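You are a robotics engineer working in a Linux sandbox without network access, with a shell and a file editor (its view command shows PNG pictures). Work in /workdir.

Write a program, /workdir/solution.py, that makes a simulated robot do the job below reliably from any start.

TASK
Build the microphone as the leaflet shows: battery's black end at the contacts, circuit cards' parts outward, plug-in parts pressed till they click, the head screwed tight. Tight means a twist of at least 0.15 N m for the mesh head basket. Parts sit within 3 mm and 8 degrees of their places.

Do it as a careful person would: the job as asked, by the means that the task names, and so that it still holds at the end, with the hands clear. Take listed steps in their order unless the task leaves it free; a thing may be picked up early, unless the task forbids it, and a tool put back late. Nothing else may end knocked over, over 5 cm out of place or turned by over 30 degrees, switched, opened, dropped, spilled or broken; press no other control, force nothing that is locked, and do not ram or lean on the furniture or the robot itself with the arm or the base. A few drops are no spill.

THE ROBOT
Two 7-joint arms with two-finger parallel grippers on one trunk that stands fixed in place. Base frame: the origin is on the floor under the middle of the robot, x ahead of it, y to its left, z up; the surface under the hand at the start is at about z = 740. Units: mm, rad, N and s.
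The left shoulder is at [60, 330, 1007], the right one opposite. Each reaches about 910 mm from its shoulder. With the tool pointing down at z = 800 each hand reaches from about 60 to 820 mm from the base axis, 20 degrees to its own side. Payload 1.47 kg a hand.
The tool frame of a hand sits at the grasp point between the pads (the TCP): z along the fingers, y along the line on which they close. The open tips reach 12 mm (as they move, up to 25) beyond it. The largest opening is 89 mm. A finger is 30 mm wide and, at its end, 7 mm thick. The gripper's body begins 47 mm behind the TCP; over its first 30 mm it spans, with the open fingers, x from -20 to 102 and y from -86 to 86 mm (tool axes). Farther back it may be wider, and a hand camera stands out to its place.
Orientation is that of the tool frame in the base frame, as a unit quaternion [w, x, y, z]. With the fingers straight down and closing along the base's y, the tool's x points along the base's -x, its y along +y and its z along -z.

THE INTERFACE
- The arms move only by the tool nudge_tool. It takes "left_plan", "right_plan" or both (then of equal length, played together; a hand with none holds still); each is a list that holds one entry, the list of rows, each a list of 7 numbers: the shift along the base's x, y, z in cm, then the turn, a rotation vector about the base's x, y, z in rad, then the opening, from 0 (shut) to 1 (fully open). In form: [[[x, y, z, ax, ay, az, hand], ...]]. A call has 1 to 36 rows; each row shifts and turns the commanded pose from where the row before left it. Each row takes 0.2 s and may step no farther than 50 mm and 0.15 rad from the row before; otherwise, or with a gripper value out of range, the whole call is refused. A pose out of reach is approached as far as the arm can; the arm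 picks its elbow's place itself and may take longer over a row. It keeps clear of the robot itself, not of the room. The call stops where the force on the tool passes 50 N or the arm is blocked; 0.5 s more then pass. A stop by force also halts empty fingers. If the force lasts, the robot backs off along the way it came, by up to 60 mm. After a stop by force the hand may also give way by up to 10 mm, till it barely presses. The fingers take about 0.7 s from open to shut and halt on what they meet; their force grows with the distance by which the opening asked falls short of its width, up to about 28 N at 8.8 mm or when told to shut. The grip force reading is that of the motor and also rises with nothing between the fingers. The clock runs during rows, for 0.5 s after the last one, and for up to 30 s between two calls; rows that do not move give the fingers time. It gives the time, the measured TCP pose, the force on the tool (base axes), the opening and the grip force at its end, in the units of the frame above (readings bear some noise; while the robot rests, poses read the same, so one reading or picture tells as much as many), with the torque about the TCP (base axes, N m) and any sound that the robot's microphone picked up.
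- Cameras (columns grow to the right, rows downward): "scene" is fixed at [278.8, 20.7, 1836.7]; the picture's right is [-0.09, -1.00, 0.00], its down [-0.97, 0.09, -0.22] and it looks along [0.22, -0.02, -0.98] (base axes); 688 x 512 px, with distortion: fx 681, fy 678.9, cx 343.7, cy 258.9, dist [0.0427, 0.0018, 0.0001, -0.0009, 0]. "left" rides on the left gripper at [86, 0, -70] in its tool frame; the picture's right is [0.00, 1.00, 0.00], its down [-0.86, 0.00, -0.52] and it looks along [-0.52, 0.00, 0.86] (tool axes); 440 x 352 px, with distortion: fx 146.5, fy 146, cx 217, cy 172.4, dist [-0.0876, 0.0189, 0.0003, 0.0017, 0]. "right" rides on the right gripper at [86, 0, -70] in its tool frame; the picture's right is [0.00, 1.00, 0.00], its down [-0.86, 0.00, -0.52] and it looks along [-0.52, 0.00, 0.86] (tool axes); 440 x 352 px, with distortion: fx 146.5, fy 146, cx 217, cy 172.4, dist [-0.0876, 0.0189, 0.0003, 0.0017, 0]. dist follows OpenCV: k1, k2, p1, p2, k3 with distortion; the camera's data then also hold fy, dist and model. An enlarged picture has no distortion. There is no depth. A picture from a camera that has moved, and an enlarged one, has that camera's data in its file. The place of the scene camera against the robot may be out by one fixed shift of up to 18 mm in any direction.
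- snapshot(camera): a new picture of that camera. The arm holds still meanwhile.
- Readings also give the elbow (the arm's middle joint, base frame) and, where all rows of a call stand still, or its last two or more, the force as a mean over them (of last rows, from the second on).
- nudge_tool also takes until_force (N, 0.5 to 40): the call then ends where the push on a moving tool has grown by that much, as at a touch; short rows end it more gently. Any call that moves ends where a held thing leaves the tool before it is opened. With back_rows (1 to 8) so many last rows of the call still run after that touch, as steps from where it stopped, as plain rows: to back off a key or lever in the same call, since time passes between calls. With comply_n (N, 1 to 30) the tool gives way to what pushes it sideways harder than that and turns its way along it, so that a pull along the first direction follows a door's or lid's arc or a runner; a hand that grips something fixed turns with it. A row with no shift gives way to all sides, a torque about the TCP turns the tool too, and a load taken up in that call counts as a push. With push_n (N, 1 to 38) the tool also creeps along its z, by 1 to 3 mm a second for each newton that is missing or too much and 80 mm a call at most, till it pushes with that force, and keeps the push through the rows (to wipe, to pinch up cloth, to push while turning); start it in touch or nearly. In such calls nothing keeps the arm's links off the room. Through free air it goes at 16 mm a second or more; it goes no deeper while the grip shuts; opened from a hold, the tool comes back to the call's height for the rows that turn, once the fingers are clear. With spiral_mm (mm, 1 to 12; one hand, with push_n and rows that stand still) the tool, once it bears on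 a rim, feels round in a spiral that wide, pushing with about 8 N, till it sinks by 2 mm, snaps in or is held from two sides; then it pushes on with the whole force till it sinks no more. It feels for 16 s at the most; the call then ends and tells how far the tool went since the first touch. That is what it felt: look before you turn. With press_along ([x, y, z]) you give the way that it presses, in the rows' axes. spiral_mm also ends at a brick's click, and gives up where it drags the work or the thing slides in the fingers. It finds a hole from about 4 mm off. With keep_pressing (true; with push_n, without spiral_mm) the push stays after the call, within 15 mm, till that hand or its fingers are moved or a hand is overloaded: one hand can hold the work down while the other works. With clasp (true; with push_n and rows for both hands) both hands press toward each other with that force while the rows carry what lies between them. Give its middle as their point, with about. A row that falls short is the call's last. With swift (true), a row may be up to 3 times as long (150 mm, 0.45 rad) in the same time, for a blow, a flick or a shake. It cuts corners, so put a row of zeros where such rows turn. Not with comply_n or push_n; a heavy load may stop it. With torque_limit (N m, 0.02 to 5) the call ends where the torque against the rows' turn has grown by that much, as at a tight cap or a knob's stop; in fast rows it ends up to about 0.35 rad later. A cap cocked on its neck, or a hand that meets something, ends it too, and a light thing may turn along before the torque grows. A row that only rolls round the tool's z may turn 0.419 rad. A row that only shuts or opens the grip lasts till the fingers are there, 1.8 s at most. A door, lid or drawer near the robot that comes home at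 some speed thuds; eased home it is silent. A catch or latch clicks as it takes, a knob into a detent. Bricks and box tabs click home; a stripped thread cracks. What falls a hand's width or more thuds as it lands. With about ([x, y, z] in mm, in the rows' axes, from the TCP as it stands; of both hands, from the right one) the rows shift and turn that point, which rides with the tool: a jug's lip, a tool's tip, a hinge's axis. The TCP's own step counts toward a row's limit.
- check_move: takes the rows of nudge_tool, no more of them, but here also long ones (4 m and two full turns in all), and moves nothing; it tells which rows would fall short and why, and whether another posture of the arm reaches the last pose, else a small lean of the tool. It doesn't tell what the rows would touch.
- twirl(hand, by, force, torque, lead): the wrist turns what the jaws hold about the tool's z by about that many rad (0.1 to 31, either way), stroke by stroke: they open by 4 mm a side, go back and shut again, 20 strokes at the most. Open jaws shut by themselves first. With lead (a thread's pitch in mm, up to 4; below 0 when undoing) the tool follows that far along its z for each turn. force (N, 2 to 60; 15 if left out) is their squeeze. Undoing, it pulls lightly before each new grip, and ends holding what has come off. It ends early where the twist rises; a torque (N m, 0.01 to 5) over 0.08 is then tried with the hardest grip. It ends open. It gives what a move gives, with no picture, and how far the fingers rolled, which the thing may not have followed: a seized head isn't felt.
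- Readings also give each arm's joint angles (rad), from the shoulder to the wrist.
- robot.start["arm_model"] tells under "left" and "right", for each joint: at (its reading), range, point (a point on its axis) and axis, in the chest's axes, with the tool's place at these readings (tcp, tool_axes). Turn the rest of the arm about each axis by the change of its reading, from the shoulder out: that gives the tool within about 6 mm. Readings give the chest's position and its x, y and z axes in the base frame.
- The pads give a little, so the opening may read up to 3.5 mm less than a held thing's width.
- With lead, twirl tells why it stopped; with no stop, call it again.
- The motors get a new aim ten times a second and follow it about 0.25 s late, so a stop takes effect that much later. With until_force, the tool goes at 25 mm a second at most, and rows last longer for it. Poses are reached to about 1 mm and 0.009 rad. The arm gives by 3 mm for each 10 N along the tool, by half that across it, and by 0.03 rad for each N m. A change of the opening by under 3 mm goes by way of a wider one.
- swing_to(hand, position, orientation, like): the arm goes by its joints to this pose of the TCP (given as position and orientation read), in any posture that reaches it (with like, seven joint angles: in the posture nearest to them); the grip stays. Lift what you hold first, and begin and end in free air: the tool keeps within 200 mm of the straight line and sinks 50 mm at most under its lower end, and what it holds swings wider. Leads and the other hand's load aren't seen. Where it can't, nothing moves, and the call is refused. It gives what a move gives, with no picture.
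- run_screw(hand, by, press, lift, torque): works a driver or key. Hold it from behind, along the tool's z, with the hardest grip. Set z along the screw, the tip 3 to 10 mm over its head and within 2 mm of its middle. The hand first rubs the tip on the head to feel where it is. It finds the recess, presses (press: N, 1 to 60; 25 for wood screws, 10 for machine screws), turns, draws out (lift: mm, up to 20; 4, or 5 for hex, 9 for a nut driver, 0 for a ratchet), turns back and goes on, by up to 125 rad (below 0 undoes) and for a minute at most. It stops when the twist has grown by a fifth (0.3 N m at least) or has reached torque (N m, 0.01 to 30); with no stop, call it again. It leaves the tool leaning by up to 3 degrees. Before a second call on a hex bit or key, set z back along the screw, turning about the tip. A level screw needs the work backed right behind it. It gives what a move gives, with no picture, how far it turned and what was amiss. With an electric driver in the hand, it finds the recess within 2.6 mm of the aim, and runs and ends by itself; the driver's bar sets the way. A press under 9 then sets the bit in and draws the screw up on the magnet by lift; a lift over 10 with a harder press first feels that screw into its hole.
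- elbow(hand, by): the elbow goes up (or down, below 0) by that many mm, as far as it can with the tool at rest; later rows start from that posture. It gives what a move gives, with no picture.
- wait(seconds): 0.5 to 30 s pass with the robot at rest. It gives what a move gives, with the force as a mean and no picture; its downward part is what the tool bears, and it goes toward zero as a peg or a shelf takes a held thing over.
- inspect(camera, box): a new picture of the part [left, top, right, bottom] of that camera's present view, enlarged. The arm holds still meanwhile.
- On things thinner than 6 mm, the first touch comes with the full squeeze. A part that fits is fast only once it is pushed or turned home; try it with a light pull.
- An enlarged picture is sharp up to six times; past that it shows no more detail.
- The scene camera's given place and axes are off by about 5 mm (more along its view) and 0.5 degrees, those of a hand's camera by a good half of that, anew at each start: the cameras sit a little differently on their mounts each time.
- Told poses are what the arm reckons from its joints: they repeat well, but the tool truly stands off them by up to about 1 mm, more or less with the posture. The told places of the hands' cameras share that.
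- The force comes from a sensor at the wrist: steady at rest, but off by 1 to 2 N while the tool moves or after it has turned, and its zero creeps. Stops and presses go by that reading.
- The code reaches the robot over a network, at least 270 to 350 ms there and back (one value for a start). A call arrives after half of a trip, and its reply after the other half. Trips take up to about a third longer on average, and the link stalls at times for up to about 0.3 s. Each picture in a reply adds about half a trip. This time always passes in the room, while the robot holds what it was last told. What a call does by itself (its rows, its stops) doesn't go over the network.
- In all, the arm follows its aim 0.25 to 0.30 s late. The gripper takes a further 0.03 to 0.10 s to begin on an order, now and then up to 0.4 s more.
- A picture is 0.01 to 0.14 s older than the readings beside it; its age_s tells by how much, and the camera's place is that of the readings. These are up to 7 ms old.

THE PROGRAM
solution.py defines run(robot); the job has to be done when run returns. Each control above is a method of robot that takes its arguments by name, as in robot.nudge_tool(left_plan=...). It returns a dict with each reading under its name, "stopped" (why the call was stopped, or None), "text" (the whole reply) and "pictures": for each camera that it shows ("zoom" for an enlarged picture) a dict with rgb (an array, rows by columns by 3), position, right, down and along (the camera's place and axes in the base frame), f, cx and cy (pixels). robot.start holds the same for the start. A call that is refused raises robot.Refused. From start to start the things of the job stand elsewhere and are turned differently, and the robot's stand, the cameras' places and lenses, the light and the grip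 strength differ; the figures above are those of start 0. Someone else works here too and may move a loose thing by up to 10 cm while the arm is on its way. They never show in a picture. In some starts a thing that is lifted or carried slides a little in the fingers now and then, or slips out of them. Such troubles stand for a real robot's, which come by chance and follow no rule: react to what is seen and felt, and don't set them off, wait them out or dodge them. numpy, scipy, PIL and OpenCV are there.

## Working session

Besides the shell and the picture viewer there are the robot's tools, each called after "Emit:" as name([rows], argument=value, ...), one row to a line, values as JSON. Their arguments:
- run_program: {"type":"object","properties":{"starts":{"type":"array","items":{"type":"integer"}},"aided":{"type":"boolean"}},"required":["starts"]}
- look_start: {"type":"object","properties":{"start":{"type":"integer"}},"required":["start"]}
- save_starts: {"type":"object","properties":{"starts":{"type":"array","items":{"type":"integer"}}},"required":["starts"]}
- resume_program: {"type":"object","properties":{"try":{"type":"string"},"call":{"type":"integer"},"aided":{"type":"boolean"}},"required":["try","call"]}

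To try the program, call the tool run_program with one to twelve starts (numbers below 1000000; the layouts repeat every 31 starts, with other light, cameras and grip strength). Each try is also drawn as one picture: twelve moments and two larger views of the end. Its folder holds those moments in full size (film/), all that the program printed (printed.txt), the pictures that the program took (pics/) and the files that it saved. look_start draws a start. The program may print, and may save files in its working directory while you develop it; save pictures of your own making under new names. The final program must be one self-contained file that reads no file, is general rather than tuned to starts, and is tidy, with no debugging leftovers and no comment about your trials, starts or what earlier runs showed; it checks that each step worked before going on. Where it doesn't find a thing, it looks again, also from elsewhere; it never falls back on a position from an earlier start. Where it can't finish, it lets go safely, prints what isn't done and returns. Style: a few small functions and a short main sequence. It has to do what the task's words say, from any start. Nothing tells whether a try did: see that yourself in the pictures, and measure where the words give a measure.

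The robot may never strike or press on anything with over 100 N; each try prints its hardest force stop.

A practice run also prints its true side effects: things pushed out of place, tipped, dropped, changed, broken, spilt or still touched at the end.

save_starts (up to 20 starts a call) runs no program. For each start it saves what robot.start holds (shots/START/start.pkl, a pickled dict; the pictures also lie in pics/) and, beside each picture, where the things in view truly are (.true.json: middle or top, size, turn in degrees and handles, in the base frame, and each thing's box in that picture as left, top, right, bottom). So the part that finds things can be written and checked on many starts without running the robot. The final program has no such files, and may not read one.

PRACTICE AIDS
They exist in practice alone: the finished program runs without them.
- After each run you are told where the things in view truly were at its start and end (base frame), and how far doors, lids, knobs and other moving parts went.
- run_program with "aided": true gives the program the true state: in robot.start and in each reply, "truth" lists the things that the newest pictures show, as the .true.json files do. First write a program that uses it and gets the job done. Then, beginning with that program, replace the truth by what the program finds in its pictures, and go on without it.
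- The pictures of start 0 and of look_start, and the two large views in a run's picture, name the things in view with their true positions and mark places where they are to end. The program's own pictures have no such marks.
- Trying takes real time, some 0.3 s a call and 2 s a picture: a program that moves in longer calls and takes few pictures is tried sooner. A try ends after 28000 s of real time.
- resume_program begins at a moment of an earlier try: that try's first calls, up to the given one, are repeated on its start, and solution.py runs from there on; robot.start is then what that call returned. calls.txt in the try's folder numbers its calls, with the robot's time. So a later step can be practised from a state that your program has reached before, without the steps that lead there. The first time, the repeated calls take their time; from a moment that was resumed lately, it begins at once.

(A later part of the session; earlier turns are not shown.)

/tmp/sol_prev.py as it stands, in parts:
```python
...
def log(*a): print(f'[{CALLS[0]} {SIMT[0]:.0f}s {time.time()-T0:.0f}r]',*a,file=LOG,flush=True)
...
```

Emit:
run_program(starts=[6,7,8,15,16,18], aided=true)

```text
start 6: the program ran to its end; ended at 1957 s after 1065 calls; force stops 0; side effects: none; picture: runs/029_start6/film.png
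truly, at the start (base frame, mm): microphone desk base middle [457.0, -74.0, 768.0], turned 25.0 degrees; rubber damping ring middle [331.0, 246.0, 756.0], turned 167.0 degrees; preamp circuit card middle [581.0, 200.0, 780.0], turned -90.0 degrees; preamp circuit card middle [581.0, 275.0, 780.0], turned -90.0 degrees; microphone body tube middle [383.0, 352.0, 785.0], turned 155.0 degrees; brass trim ring middle [485.0, -245.0, 765.0], turned -90.0 degrees; nine volt battery middle [339.0, 174.0, 758.0], turned -136.0 degrees; microphone frame middle [543.0, 211.0, 768.0], turned 12.0 degrees; capsule deck middle [495.0, 275.0, 758.0], turned -157.0 degrees; capsule saddle middle [330.0, 106.0, 761.0], turned 38.0 degrees; microphone capsule middle [472.0, 362.0, 754.0], turned -59.0 degrees; mesh head basket middle [642.0, -401.0, 785.0], turned 135.0 degrees; battery cover middle [656.0, 180.0, 757.0], turned -13.0 degrees; gain knob middle [639.0, -159.0, 758.0], turned -147.0 degrees; mute button cap middle [483.0, 78.0, 756.0], turned -125.0 degrees; pop filter middle [545.0, -380.0, 850.0], turned -90.0 degrees
truly, at the end (base frame, mm): microphone desk base middle [451.0, -73.0, 768.0], turned 29.0 degrees; rubber damping ring middle [431.0, -38.0, 780.0], turned 122.0 degrees; preamp circuit card middle [427.0, -32.0, 844.0], turned -151.0 degrees; preamp circuit card middle [435.0, -45.0, 844.0], turned 28.0 degrees; microphone body tube middle [432.0, -38.0, 843.0], turned 136.0 degrees; brass trim ring middle [430.0, -38.0, 887.0], turned 62.0 degrees; nine volt battery middle [405.0, -128.0, 782.0], turned 29.0 degrees; microphone frame middle [431.0, -38.0, 831.0], turned -152.0 degrees; capsule deck middle [431.0, -38.0, 889.0], turned -151.0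 degrees; capsule saddle middle [431.0, -38.0, 898.0], turned -151.0 degrees; microphone capsule middle [431.0, -38.0, 923.0], turned 30.0 degrees; mesh head basket middle [431.0, -38.0, 928.0], turned -54.0 degrees; battery cover middle [405.0, -127.0, 784.0], turned -151.0 degrees; gain knob middle [532.0, -83.0, 785.0], turned 46.0 degrees; mute button cap middle [506.0, -37.0, 783.0], turned -61.0 degrees; pop filter middle [473.0, -112.0, 874.0], turned 28.0 degrees
the frame does not go in
the desk base is not where it was seen
the card did not come free
the card does not sit in its place
the card slipped out of the fingers
the card does not sit in its place
the desk base is not where it was seen
the brass ring slipped out of the fingers
row 1 steps farther than a row can; nothing moved
done 15 calls 1064 sim 1956.8 real 2010 cpu 400 MB 585

start 7: the program ran to its end; ended at 3155 s after 1688 calls; force stops 0; side effects: none; picture: runs/029_start7/film.png
truly, at the start (base frame, mm): microphone desk base middle [704.0, -134.0, 768.0], turned 115.0 degrees; rubber damping ring middle [488.0, -22.0, 756.0], turned -31.0 degrees; preamp circuit card middle [731.0, 96.0, 780.0], turned -90.0 degrees; preamp circuit card middle [731.0, 171.0, 780.0], turned -90.0 degrees; microphone body tube middle [440.0, 194.0, 780.0], turned 122.0 degrees; brass trim ring middle [638.0, -350.0, 765.0], turned -90.0 degrees; nine volt battery middle [564.0, 33.0, 758.0], turned 46.0 degrees; microphone frame middle [524.0, -132.0, 805.0], turned 108.0 degrees; capsule deck middle [678.0, 153.0, 758.0], turned 74.0 degrees; capsule saddle middle [537.0, 120.0, 761.0], turned -102.0 degrees; microphone capsule middle [800.0, 155.0, 752.0], turned 131.0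 degrees; mesh head basket middle [779.0, -320.0, 785.0], turned -64.0 degrees; battery cover middle [701.0, 280.0, 757.0], turned 116.0 degrees; gain knob middle [702.0, -362.0, 758.0], turned -138.0 degrees; mute button cap middle [517.0, -206.0, 756.0], turned -34.0 degrees; pop filter middle [698.0, -485.0, 850.0], turned -90.0 degrees
truly, at the end (base frame, mm): microphone desk base middle [692.0, -134.0, 768.0], turned 156.0 degrees; rubber damping ring middle [676.0, -170.0, 780.0], turned -78.0 degrees; preamp circuit card middle [679.0, -164.0, 844.0], turned 155.0 degrees; preamp circuit card middle [673.0, -177.0, 844.0], turned -24.0 degrees; microphone body tube middle [677.0, -171.0, 843.0], turned -27.0 degrees; brass trim ring middle [676.0, -171.0, 887.0], turned -32.0 degrees; nine volt battery middle [762.0, -139.0, 782.0], turned 156.0 degrees; microphone frame middle [676.0, -170.0, 831.0], turned -24.0 degrees; capsule deck middle [676.0, -170.0, 889.0], turned -25.0 degrees; capsule saddle middle [676.0, -170.0, 898.0], turned 156.0 degrees; mesh head basket middle [676.0, -170.0, 928.0], turned -174.0 degrees; battery cover middle [763.0, -138.0, 784.0], turned 156.0 degrees; gain knob middle [652.0, -63.0, 785.0], turned -45.0 degrees; mute button cap middle [630.0, -111.0, 783.0], turned 67.0 degrees; pop filter middle [592.0, 39.0, 768.0], turned 27.0 degrees; microphone kit board middle [632.0, -165.0, 754.0], turned -90.0 degrees
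the battery is not where it was seen
the gain knob slipped out of the fingers
the battery cover has shifted in the fingers
the frame does not go in
the desk base is not where it was seen
the frame does not go in
the card did not come free
the card did not come free
the deck slipped out of the fingers
the brass ring slipped out of the fingers
the brass ring slipped out of the fingers
the basket slipped out of the fingers
the right hand did not get through: stopped in row 4 (right hand): the held thing left the tool; the commanded pose is now the measured one
the basket is not where it was seen
the pop filter does not go in
the pop filter has shifted in the fingers
the pop filter is not where it was seen
the pop filter does not sit in its place
the pop filter is not where it was seen
the pop filter is not where it was seen
the pop filter does not sit in its place
the pop filter is not where it was seen
the pop filter is not where it was seen
the pop filter does not sit in its place
the pop filter is not where it was seen
the pop filter is not where it was seen
the pop filter does not sit in its place
the pop filter is not where it was seen
the pop filter is not where it was seen
the pop filter does not sit in its place
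the pop filter is not where it was seen
the pop filter is not where it was seen
the pop filter does not sit in its place
the pop filter is not where it was seen
the pop filter is not where it was seen
the pop filter does not sit in its place
FAILED Setback('giving up')
done 14 calls 1688 sim 3154.2 real 3109 cpu 706 MB 585

start 8: the program ran to its end; ended at 2436 s after 1461 calls; force stops 0; side effects: none; picture: runs/029_start8/film.png
truly, at the start (base frame, mm): microphone desk base middle [590.0, -9.0, 768.0], turned -89.0 degrees; rubber damping ring middle [459.0, -20.0, 756.0], turned -131.0 degrees; preamp circuit card middle [668.0, 252.0, 780.0], turned -89.0 degrees; preamp circuit card middle [667.0, 327.0, 780.0], turned -89.0 degrees; microphone body tube middle [730.0, -50.0, 785.0], turned 83.0 degrees; brass trim ring middle [578.0, -194.0, 765.0], turned -89.0 degrees; nine volt battery middle [515.0, 170.0, 758.0], turned -162.0 degrees; microphone frame middle [610.0, 279.0, 805.0], turned 118.0 degrees; capsule deck middle [739.0, 251.0, 757.0], turned -107.0 degrees; capsule saddle middle [637.0, 117.0, 761.0], turned -35.0 degrees; microphone capsule middle [541.0, 275.0, 754.0], turned -76.0 degrees; mesh head basket middle [445.0, -268.0, 785.0], turned -102.0 degrees; battery cover middle [497.0, 413.0, 760.0], turned 147.0 degrees; gain knob middle [594.0, 155.0, 758.0], turned 104.0 degrees; mute button cap middle [694.0, -327.0, 756.0], turned 8.0 degrees; pop filter middle [639.0, -328.0, 850.0], turned -89.0 degrees
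truly, at the end (base frame, mm): microphone desk base middle [594.0, -10.0, 768.0], turned -90.0 degrees; rubber damping ring middle [633.0, -10.0, 780.0], turned -3.0 degrees; preamp circuit card middle [626.0, -10.0, 844.0], turned -90.0 degrees; preamp circuit card middle [641.0, -9.0, 844.0], turned 91.0 degrees; microphone body tube middle [634.0, -10.0, 843.0], turned 39.0 degrees; brass trim ring middle [578.0, -194.0, 765.0], turned -89.0 degrees; nine volt battery middle [568.0, 56.0, 782.0], turned -90.0 degrees; microphone frame middle [634.0, -10.0, 831.0], turned -90.0 degrees; capsule deck middle [628.0, -8.0, 895.0], turned -90.0 degrees; capsule saddle middle [637.0, 117.0, 761.0], turned -35.0 degrees; microphone capsule middle [542.0, 275.0, 754.0], turned -76.0 degrees; mesh head basket middle [441.0, -259.0, 785.0], turned -80.0 degrees; battery cover middle [569.0, 56.0, 784.0], turned 90.0 degrees; gain knob middle [546.0, -76.0, 785.0], turned 135.0 degrees; mute button cap middle [599.0, -76.0, 783.0], turned 89.0 degrees; pop filter middle [640.0, -328.0, 850.0], turned -89.0 degrees
the rubber ring slipped out of the fingers
the rubber ring does not sit in its place
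the mute cap slipped out of the fingers
the gain knob slipped out of the fingers
the deck slipped out of the fingers
the deck does not sit in its place
the deck is not where it was seen
the deck does not sit in its place
the deck does not sit in its place
the deck does not sit in its place
the deck is not where it was seen
the deck does not sit in its place
the deck is not where it was seen
the deck does not sit in its place
the deck does not sit in its place
the deck does not sit in its place
the deck does not sit in its place
the deck is not where it was seen
the deck does not sit in its place
the deck does not sit in its place
the deck does not sit in its place
the deck is not where it was seen
the deck does not sit in its place
the deck does not sit in its place
the deck does not sit in its place
the deck does not sit in its place
FAILED Setback('giving up')
done 9 calls 1461 sim 2435.1 real 2572 cpu 835 MB 585

start 15: the program ran to its end; ended at 1916 s after 1016 calls; force stops 1, the hardest at 54 N; side effects: none; picture: runs/029_start15/film.png
truly, at the start (base frame, mm): microphone desk base middle [634.0, -18.0, 768.0], turned 92.0 degrees; rubber damping ring middle [480.0, -299.0, 756.0], turned -48.0 degrees; preamp circuit card middle [634.0, 196.0, 780.0], turned -89.0 degrees; preamp circuit card middle [632.0, 271.0, 780.0], turned -89.0 degrees; microphone body tube middle [533.0, 240.0, 785.0], turned -104.0 degrees; brass trim ring middle [548.0, -251.0, 765.0], turned -89.0 degrees; nine volt battery middle [375.0, 196.0, 758.0], turned 85.0 degrees; microphone frame middle [466.0, 351.0, 805.0], turned 3.0 degrees; capsule deck middle [420.0, 17.0, 758.0], turned 6.0 degrees; capsule saddle middle [728.0, 281.0, 749.0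], turned 174.0 degrees; microphone capsule middle [582.0, 347.0, 754.0], turned -60.0 degrees; mesh head basket middle [391.0, -277.0, 785.0], turned 164.0 degrees; battery cover middle [473.0, 110.0, 760.0], turned -163.0 degrees; gain knob middle [395.0, -212.0, 758.0], turned 90.0 degrees; mute button cap middle [432.0, -117.0, 756.0], turned 163.0 degrees; pop filter middle [611.0, -384.0, 850.0], turned -89.0 degrees
truly, at the end (base frame, mm): microphone desk base middle [620.0, -75.0, 768.0], turned 163.0 degrees; rubber damping ring middle [608.0, -112.0, 780.0], turned -169.0 degrees; preamp circuit card middle [610.0, -106.0, 844.0], turned 162.0 degrees; preamp circuit card middle [606.0, -120.0, 844.0], turned 163.0 degrees; microphone body tube middle [608.0, -113.0, 843.0], turned 116.0 degrees; brass trim ring middle [608.0, -113.0, 887.0], turned 104.0 degrees; nine volt battery middle [689.0, -70.0, 782.0], turned 163.0 degrees; microphone frame middle [608.0, -113.0, 831.0], turned 163.0 degrees; capsule deck middle [608.0, -113.0, 889.0], turned -17.0 degrees; microphone capsule middle [608.0, -113.0, 923.0], turned -20.0 degrees; mesh head basket middle [608.0, -113.0, 928.0], turned -121.0 degrees; battery cover middle [690.0, -70.0, 784.0], turned -17.0 degrees; gain knob middle [570.0, -10.0, 785.0], turned -35.0 degrees; mute button cap middle [555.0, -60.0, 783.0], turned 163.0 degrees; pop filter middle [633.0, -32.0, 874.0], turned -16.0 degrees
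the mute cap slipped out of the fingers
the left hand did not get to its place: stopped in row 2 (left hand): the force on the tool passed its limit at 54 N (the readings are from after the stop); the commanded pose is now the measured one
the frame slipped out of the fingers
the card slipped out of the fingers
the card is not where it was seen
the fingers did not close on the saddle
the saddle is not where it was seen
the capsule does not go in
the brass ring slipped out of the fingers
the pop filter slipped out of the fingers
done 15 calls 1016 sim 1915.7 real 1972 cpu 384 MB 585

start 16: the program ran to its end; ended at 2219 s after 1303 calls; force stops 0; side effects: mic basket is still touched; picture: runs/029_start16/film.png
truly, at the start (base frame, mm): microphone desk base middle [600.0, -160.0, 768.0], turned -90.0 degrees; rubber damping ring middle [650.0, -341.0, 756.0], turned -11.0 degrees; preamp circuit card middle [681.0, 100.0, 780.0], turned -90.0 degrees; preamp circuit card middle [681.0, 175.0, 780.0], turned -90.0 degrees; microphone body tube middle [628.0, 239.0, 785.0], turned 33.0 degrees; brass trim ring middle [585.0, -345.0, 765.0], turned -90.0 degrees; nine volt battery middle [397.0, 17.0, 753.0], turned 15.0 degrees; microphone frame middle [724.0, 110.0, 805.0], turned 3.0 degrees; capsule deck middle [621.0, 130.0, 758.0], turned 58.0 degrees; capsule saddle middle [551.0, 305.0, 753.0], turned -19.0 degrees; microphone capsule middle [531.0, 165.0, 754.0], turned 44.0 degrees; mesh head basket middle [577.0, -442.0, 785.0], turned 26.0 degrees; battery cover middle [434.0, 188.0, 760.0], turned 8.0 degrees; gain knob middle [767.0, -301.0, 749.0], turned 147.0 degrees; mute button cap middle [528.0, -32.0, 756.0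], turned 18.0 degrees; pop filter middle [645.0, -480.0, 850.0], turned -90.0 degrees
truly, at the end (base frame, mm): microphone desk base middle [600.0, -160.0, 768.0], turned -90.0 degrees; rubber damping ring middle [640.0, -160.0, 780.0], turned -26.0 degrees; preamp circuit card middle [632.0, -160.0, 844.0], turned -90.0 degrees; preamp circuit card middle [647.0, -160.0, 844.0], turned 90.0 degrees; microphone body tube middle [640.0, -160.0, 843.0], turned -41.0 degrees; brass trim ring middle [640.0, -158.0, 946.0], turned 134.0 degrees; nine volt battery middle [576.0, -95.0, 782.0], turned -90.0 degrees; microphone frame middle [640.0, -160.0, 831.0], turned -90.0 degrees; capsule deck middle [640.0, -158.0, 947.0], turned -49.0 degrees; capsule saddle middle [640.0, -158.0, 957.0], turned -49.0 degrees; microphone capsule middle [639.0, -157.0, 982.0], turned -48.0 degrees; mesh head basket middle [639.0, -157.0, 991.0], turned 91.0 degrees; battery cover middle [575.0, -94.0, 784.0], turned 90.0 degrees; gain knob middle [552.0, -226.0, 785.0], turned -94.0 degrees; mute button cap middle [605.0, -226.0, 783.0], turned 90.0 degrees; pop filter middle [645.0, -480.0, 850.0], turned -90.0 degrees
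the battery slipped out of the fingers
the battery does not sit in its place
the card does not sit in its place
the deck is not where it was seen
the brass ring slipped out of the fingers
the basket slipped out of the fingers
the right hand did not get through: stopped in row 4 (right hand): the held thing left the tool; the commanded pose is now the measured one
the basket did not come free
the basket did not come free
the basket did not come free
the basket did not come free
the basket did not come free
the basket did not come free
the basket did not come free
the basket does not go in
the basket does not go in
the basket does not go in
something is in the way of the basket
something is in the way of the basket
something is in the way of the basket
the basket does not go in
the basket does not go in
the basket does not go in
something is in the way of the basket
something is in the way of the basket
something is in the way of the basket
the basket does not sit in its place
the basket does not go in
the basket does not go in
FAILED Setback('giving up')
done 13 calls 1303 sim 2218.7 real 2436 cpu 469 MB 589

start 18: the program ran to its end; ended at 3602 s after 1734 calls; force stops 6, the hardest at 62 N; side effects: none; picture: runs/029_start18/film.png
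truly, at the start (base frame, mm): microphone desk base middle [550.0, -60.0, 768.0], turned -90.0 degrees; rubber damping ring middle [706.0, -34.0, 752.0], turned 18.0 degrees; preamp circuit card middle [631.0, 200.0, 780.0], turned -90.0 degrees; preamp circuit card middle [631.0, 275.0, 780.0], turned -90.0 degrees; microphone body tube middle [549.0, 111.0, 785.0], turned 107.0 degrees; brass trim ring middle [535.0, -245.0, 765.0], turned -90.0 degrees; nine volt battery middle [559.0, 255.0, 758.0], turned 33.0 degrees; microphone frame middle [741.0, 184.0, 762.0], turned -89.0 degrees; capsule deck middle [352.0, 129.0, 756.0], turned -14.0 degrees; capsule saddle middle [603.0, 353.0, 761.0], turned -133.0 degrees; microphone capsule middle [457.0, 233.0, 754.0], turned 25.0 degrees; mesh head basket middle [526.0, -410.0, 785.0], turned -142.0 degrees; battery cover middle [346.0, 255.0, 756.0], turned -8.0 degrees; gain knob middle [683.0, -137.0, 758.0], turned 160.0 degrees; mute button cap middle [425.0, 31.0, 756.0], turned -25.0 degrees; pop filter middle [595.0, -380.0, 850.0], turned -90.0 degrees
truly, at the end (base frame, mm): microphone desk base middle [590.0, -24.0, 768.0], turned -91.0 degrees; rubber damping ring middle [630.0, -24.0, 780.0], turned -119.0 degrees; preamp circuit card middle [638.0, -24.0, 844.0], turned 89.0 degrees; preamp circuit card middle [623.0, -24.0, 844.0], turned -91.0 degrees; microphone body tube middle [630.0, -25.0, 843.0], turned -56.0 degrees; brass trim ring middle [699.0, 11.0, 774.0], turned -93.0 degrees; nine volt battery middle [567.0, 42.0, 782.0], turned -91.0 degrees; microphone frame middle [630.0, -24.0, 831.0], turned -91.0 degrees; capsule deck middle [700.0, 11.0, 774.0], turned 108.0 degrees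; capsule saddle middle [709.0, 10.0, 773.0], turned 108.0 degrees; microphone capsule middle [734.0, 9.0, 769.0], turned 108.0 degrees; mesh head basket middle [739.0, 9.0, 768.0], turned 87.0 degrees; battery cover middle [566.0, 42.0, 784.0], turned -91.0 degrees; gain knob middle [542.0, -89.0, 785.0], turned 133.0 degrees; mute button cap middle [595.0, -90.0, 783.0], turned -1.0 degrees; pop filter middle [439.0, -37.0, 755.0], turned 21.0 degrees
e fingers
the tube slipped out of the fingers
the saddle slipped out of the fingers
the saddle does not sit in its place
the capsule slipped out of the fingers
the capsule does not sit in its place
the brass ring slipped out of the fingers
the basket slipped out of the fingers
the right hand did not get through: stopped in row 5 (right hand): the held thing left the tool; the commanded pose is now the measured one
the basket did not come free
the pop filter slipped out of the fingers
the pop filter does not sit in its place
the pop filter is not where it was seen
the pop filter is not where it was seen
the pop filter is not where it was seen
the pop filter is not where it was seen
the pop filter is not where it was seen
the left hand did not get through: stopped in row 11 (left hand): the force on the tool passed its limit at 56 N (the readings are from after the stop); the commanded pose is now the measured one
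the left hand did not get through: stopped in row 19 (left hand): the force on the tool passed its limit at 62 N (the readings are from after the stop); the commanded pose is now the measured one
the left hand did not get through: stopped in row 15 (left hand): the force on the tool passed its limit at 50 N (the readings are from after the stop); the commanded pose is now the measured one
the left hand did not get through: stopped in row 10 (left hand): the force on the tool passed its limit at 56 N (the readings are from after the stop); the commanded pose is now the measured one
the left hand did not get through: stopped in row 2 (left hand): the arm was blocked (hand on something outside); the commanded pose is now the measured one
the left hand did not get through: stopped in row 12 (left hand): the force on the tool passed its limit at 52 N (the readings are from after the stop); the commanded pose is now the measured one
the left hand did not get through: stopped in row 1 (left hand): the force on the tool passed its limit at 62 N (the readings are from after the stop); the commanded pose is now the measured one
the pop filter is not where it was seen
the pop filter is not where it was seen
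the pop filter is not where it was seen
the desk base is not to be seen
the pop filter does not sit in its place
the pop filter is not where it was seen
the pop filter is not where it was seen
the pop filter does not sit in its place
the pop filter is not where it was seen
FAILED Setback('giving up')
done 14 calls 1733 sim 3601.5 real 5385 cpu 2640 MB 589
```

```bash
cd /workdir && cat > tools/lg.sh <<'E'
#!/bin/bash
# lg.sh RUN STEP [LINES] : the log of one step, trimmed
sed -n "/STATE $2 /,/STATE $(($2+1)) /p" /workdir/runs/$1/log.txt | grep -v "went True\|arrive miss\|relay spot\|survey base\|STATE" | awk '!/ tap |tighten|stroke/ || (++n%8==1)' | sed -E 's/ [0-9]+s [0-9]+r\]/]/; s/ +/ /g; s/nudge_tool//; s/; the commanded.*//; s/stopped in row/row/; s/the force on the tool changed by as much as was asked.*/touch/' | cut -c1-${W:-170} | head -${3:-40}
E
chmod +x tools/lg.sh; tools/lg.sh 029_start16 13 26; grep -h "DROP " runs/029_start*/log.txt | wc -l
```

```text
[685] ===== basket right 0.3 50.8 [ 0. -4.21 19.79] lean 15 slope 15 70.8
[690] examine basket ['2914/0.47', '3169/0.50'] 14 sup 0.47 (576.6,-443.4,749.3) yaw 132.4 z(0.004,0.015,1.00) [ 1.79 -4.27 -5.97 -0.49 0.26 -0. ]
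[694] at part [0.87 0.45 1.34] [-0.1 -0.1 0. ]
[698] hold 0.51 0.57 0.60 50.8 [ 0.66 -0.16 -0.37 0.46 -1.4 0.16]
[707] hold 0.64 0.44 0.45 50.8 [ 0.51 0.18 0.18 -0.41 1.6 -0.21]
[707] refit base [0.51 0.6 ] [ 0.21 -0.16 0.54 -0.14 0.07 -0.17] [0.13 0.05 0.26] (600.9,-159.9,749.1) yaw -90.1 z(-0.001,-0.001,1.00)
[710] DROP basket [ 640.09 -160.03 981.68]
[713] SETBACK the basket slipped out of the fingers
[713] lead basket (640.7,-160.1,891.2) yaw -90.1 z(-0.001,-0.001,1.00)
[714]  {} {'stopped': 'row 4 (right hand): the held thing left the tool
[714] went False [ 0.46 0.56 -0.12 1.2 -0.15 1.47 1.95] 
[714] SETBACK the right hand did not get through: row 4 (right hand): the held thing left the tool
[714] ===== basket right 0.2 50.8 [ 0. 0. 20.] lean 0 slope 0 70.8
[720] examine basket ['1174/0.19', '1174/0.19'] 14 sup 0.52 (640.2,-160.6,896.2) yaw 122.3 z(-0.001,0.003,1.00) [-0.5 -0.36 4.99 -0.26 0. 0. ]
[723] at part [ 0.14 0.83 -0.1 ] [ 0.2 -0.1 0. ]
[725]  {'until_force': 8} {'stopped': 'row 3 (right hand): touch
[727] SETBACK the basket did not come free
[727] ===== basket right 0.2 50.8 [ 0. 0. 20.] lean 0 slope 0 70.8
[731] examine basket ['1332/0.21', '1332/0.21'] 4 sup 0.63 (640.7,-159.5,897.1) yaw 42.5 z(-0.011,-0.008,1.00) [ 0.27 0.71 0.92 0.46 -0.68 0. ]
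[733] at part [ 0.64 -0.74 0.09] [0.2 0.1 0.1]
[735]  {'until_force': 8} {'stopped': 'row 2 (right hand): touch
[737] SETBACK the basket did not come free
[737] ===== basket right 0.2 50.8 [ 0. 0. 20.] lean 0 slope 1 70.8
[741] examine basket ['1442/0.23', '1442/0.23'] 5 sup 0.63 (639.9,-160.5,896.6) yaw 95.3 z(0.004,0.001,1.00) [ 0.2 -0.31 -0.7 -0.27 0.78 0. ]
[743] at part [ 0.56 -0.06 -0.71] [0. 0. 0.]
[745]  {'until_force': 8} {'stopped': 'row 3 (right hand): touch
40
```

```bash
cd /workdir && tools/lg.sh 029_start6 5 30; echo ......; tools/lg.sh 029_start6 6 34
```

```text
[256] ===== frame left 4.2 36.5 [ 0. -6.73 46.2 ] lean 60 slope 41 56.5
[261] examine frame ['8854/0.62', '8854/0.62'] 6 sup 0.64 (553.2,158.0,776.3) yaw 11.7 z(-0.175,0.972,-0.16) [ 0.49 2.62 0.3 3.26 -7.58 1.45]
[266] at part [ 0.24 -0.89 0.63] [ 0. -0.1 0.1]
[270] hold 0.61 0.65 0.69 37.1 [ 0.05 -0.26 -0.39 1.57 0.01 1. ]
[279] hold 0.59 0.62 0.64 37.1 [ 0.05 0.09 -0.59 0.29 -0.66 -0.1 ]
[279] refit base [0.52 0.42] [-1.36 -0.54 -0.53 -0.23 0.19 -0.35] [-0.12 -0.7 -0.17] (458.1,-74.8,748.5) yaw 25.1 z(-0.003,0.007,1.00)
[282] DROP frame [440.45 -38.24 853.8 ]
[285] caught again
[286]  {} {'heard': 'snap'}
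[289]  {'until_force': 3} {'stopped': 'row 1 (left hand): touch
[290]  {'until_force': 2.5} {'stopped': 'row 3 (left hand): touch
[290] tap 1 height 5.1 [ 0.9 -1.53] [-0.1 0.1 0.2]
[292]  {'until_force': 2.5} {'stopped': 'row 5 (left hand): touch
[294]  {'until_force': 2.5} {'stopped': 'row 6 (left hand): touch
[296]  {'until_force': 2.5} {'stopped': 'row 5 (left hand): touch
[298]  {'until_force': 2.5} {'stopped': 'row 5 (left hand): touch
[300]  {'until_force': 2.5} {'stopped': 'row 6 (left hand): touch
[301]  {'until_force': 4} {'stopped': 'row 1 (left hand): touch
[302]  {'until_force': 4} {'stopped': 'row 2 (left hand): touch
[302] touch: left 17.1 of 12.0 [ 0.2 0. -0.5]
[304]  {'push_n': 14.0, 'press_along': [0, 0, -1], 'spiral_mm': 3} {'stopped': 'row 8 (left hand): it sank and bears again, or is held from two sides; the comm', 'the lef
[304] push 14 {'spiral_mm': 3} [-0.1 -0.2 -0.2]
[304] pushed: left 16.7 [-0.1 -0.2 -0.2] [ 1.39 -3.05 16.7 -1.5 -0.88 -0.04]
[305]  {'until_force': 6} {'stopped': 'row 6 (left hand): touch
[306]  {'until_force': 12} {'stopped': 'row 2 (left hand): touch
[306] SETBACK the frame does not go in
[307]  {} {'heard': 'pop'}
[315] hold 0.32 0.50 0.57 36.8 [21.06 -0.27 4.69 1.82 14.71 0.9 ]
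[315] refit base [0.28 0.2 ] [-0.8 2.57 -0.43 0.2 0.08 -0.42] [0.16 0.4 0.31] (457.4,-71.8,748.3) yaw 24.7 z(-0.002,0.003,1.00)
[315] SETBACK the desk base is not where it was seen
......
[399] ===== card left 1.0 2 [-5.05 0. 54.68] lean 15 slope 15 22
[405] examine card ['927/0.36', '927/0.36'] 1 sup 0.77 (586.8,201.0,748.8) yaw -90.3 z(-0.058,-0.005,1.00) [-0.42 0.66 -0.05 0.26 -1.31 -0.17]
[410] at part [-0.45 -0.3 -0.59] [ 0. 0.1 -0.1]
[412] DROP card [581.93 200.77 801.01]
[415] caught again
[416]  {'until_force': 8} {'stopped': 'row 3 (left hand): touch
[418] SETBACK the card did not come free
[418] ===== card left 1.0 2 [-5.05 0. 54.68] lean 15 slope 15 22
[423] examine card ['134/0.05', '169/0.08'] 11 sup 0.49 (593.9,196.9,764.1) yaw -90.5 z(-0.147,0.116,0.98) [ 3.98 0.35 2.67 -6.7 -4.86 0.15]
[428] at part [-0.02 0.17 0.27] [ 0.4 0.2 -0.3]
[432] hold 0.41 0.56 0.46 0.0 [ -7.48 -1.2 3.42 0.18 -14.16 -0.02]
[440] hold hidden 0.0
[440] refit base [0.69 0.75] [ 1.75 1.69 0.13 0.62 -0.27 0.47] [-0.09 0. -0.27] (455.8,-63.9,749.0) yaw 25.0 z(-0.007,-0.006,1.00)
[446] tap 1 height -6.4 [-0.74 -0.29] [-0.4 -0.1 0.1]
[447] touch: left -1.8 of 44.0 [0. 0.1 0. ]
[447] pushed: left -1.8 [0. 0.1 0. ] [-0.98 0.05 20.15 0.1 0.05 0.05]
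[451] SEAT card [0.21 0.2 0.19 0.18 0.16 0.17 0.17 0.19 0.14 0.15 0.16 0.17] [ 0.11 -0.16 0.3 0.19 -0.38 -0.89] TRUE off [142.96 235.07 -63.3 ] yaw -25 tilt 0 foot 1
[458] SEAT card [0.09 0.07 0.05 0.03 0.05 0.08 0.11 0.12 0.13 0.09 0.1 0.09] [-0.03 0.06 45.99 -3.32 -2.81 1.17] TRUE off [142.96 235.07 -63.3 ] yaw -25 tilt 0 foot 1
[458] SETBACK the card does not sit in its place
[488] survey card 0.36 (BAD e14 t9) tube 0.57 deck 0.56 saddle 0.69 capsule 0.50 basket 0.44 (BAD e7 t8)
[488] ===== card left 1.0 2 [-5.05 0. 54.68] lean 15 slope 15 22
[494] examine card ['1047/0.41', '1047/0.41'] 1 sup 0.73 (586.9,275.8,749.1) yaw -90.0 z(-0.060,-0.003,1.00) [-0.64 1.7 0.11 0.14 -1.44 0.35]
[497] at part [ 0.03 -0.93 -0.21] [-0.1 -0.1 0. ]
[500] hold 0.79 0.79 0.79 1.9 [ 0.27 0.24 -0. -0.28 0.33 -0.12]
[507] hold 0.82 0.82 0.83 1.9 [ 0.03 -0.09 0.2 0.14 -0.25 -0.14]
[507] refit base [0.61 0.69] [ 0.5 -0.33 1.97 -0.24 0.24 0.21] [ 0.03 -0.25 -0.86] (453.7,-66.2,748.7) yaw 25.0 z(0.005,0.004,1.00)
[514] touch: left -1.3 of 44.0 [-0.2 -0.1 -0.4]
[514] pushed: left -1.3 [-0.2 -0.1 -0.4] [-0.23 0.43 20.66 -0.11 -0.23 0.23]
[518] SEAT card [0.78 0.6 0.51 0.45 0.44 0.44 0.39 0.42 0.41 0.37 0.51 0.6 ] [ 0.16 -0.17 -0.53 0.61 -0.15 -0.21] TRUE off [0.96 0.07 0.7 ] yaw -1 tilt 0 foot 65
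[519] SEATED card TRUE off [0.96 0.07 0.7 ] yaw -1 tilt 0 foot 65
```

```bash
cd /workdir; ls; wc -l src/*; cat build.sh; cat tools/lg.sh 2>/dev/null || ls tools; cat /tmp/ed.py
```

```text
__pycache__
build.sh
dev
log.txt
pics
runs
shots
solution.py
src
start0
tools
view
worlds
   243 src/a_geometry.py
   192 src/b_shapes.py
   187 src/c_fit.py
   308 src/d_find.py
   132 src/e_arm.py
   306 src/f_hand.py
   227 src/g_plan.py
   218 src/h_bench.py
   600 src/i_job.py
  2413 total
#!/bin/bash
# build.sh FILE... : sources, the recorder and the given development files make solution.py; without files, the final program
cd /workdir
if [ $# -gt 0 ]; then cat src/*.py dev/rec.py "$@" > solution.py; else cat src/*.py | grep -v '#DEV' > solution.py; fi
python3 -m py_compile solution.py
#!/bin/bash
# lg.sh RUN STEP [LINES] : the log of one step, trimmed
sed -n "/STATE $2 /,/STATE $(($2+1)) /p" /workdir/runs/$1/log.txt | grep -v "went True\|arrive miss\|relay spot\|survey base\|STATE" | awk '!/ tap |tighten|stroke/ || (++n%8==1)' | sed -E 's/ [0-9]+s [0-9]+r\]/]/; s/ +/ /g; s/nudge_tool//; s/; the commanded.*//; s/stopped in row/row/; s/the force on the tool changed by as much as was asked.*/touch/' | cut -c1-${W:-170} | head -${3:-40}
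def sub(f,a,b,n=1):
    f='/workdir/src/'+f; s=open(f).read(); assert s.count(a)>=1,(f,a); assert n!=1 or s.count(a)==1,(f,a,s.count(a)); open(f,'w').write(s.replace(a,b))
def between(f,a,b,new):
    f='/workdir/src/'+f; s=open(f).read(); i=s.index(a); j=s.index(b,i) if b else len(s); open(f,'w').write(s[:i]+new+s[j:])
```

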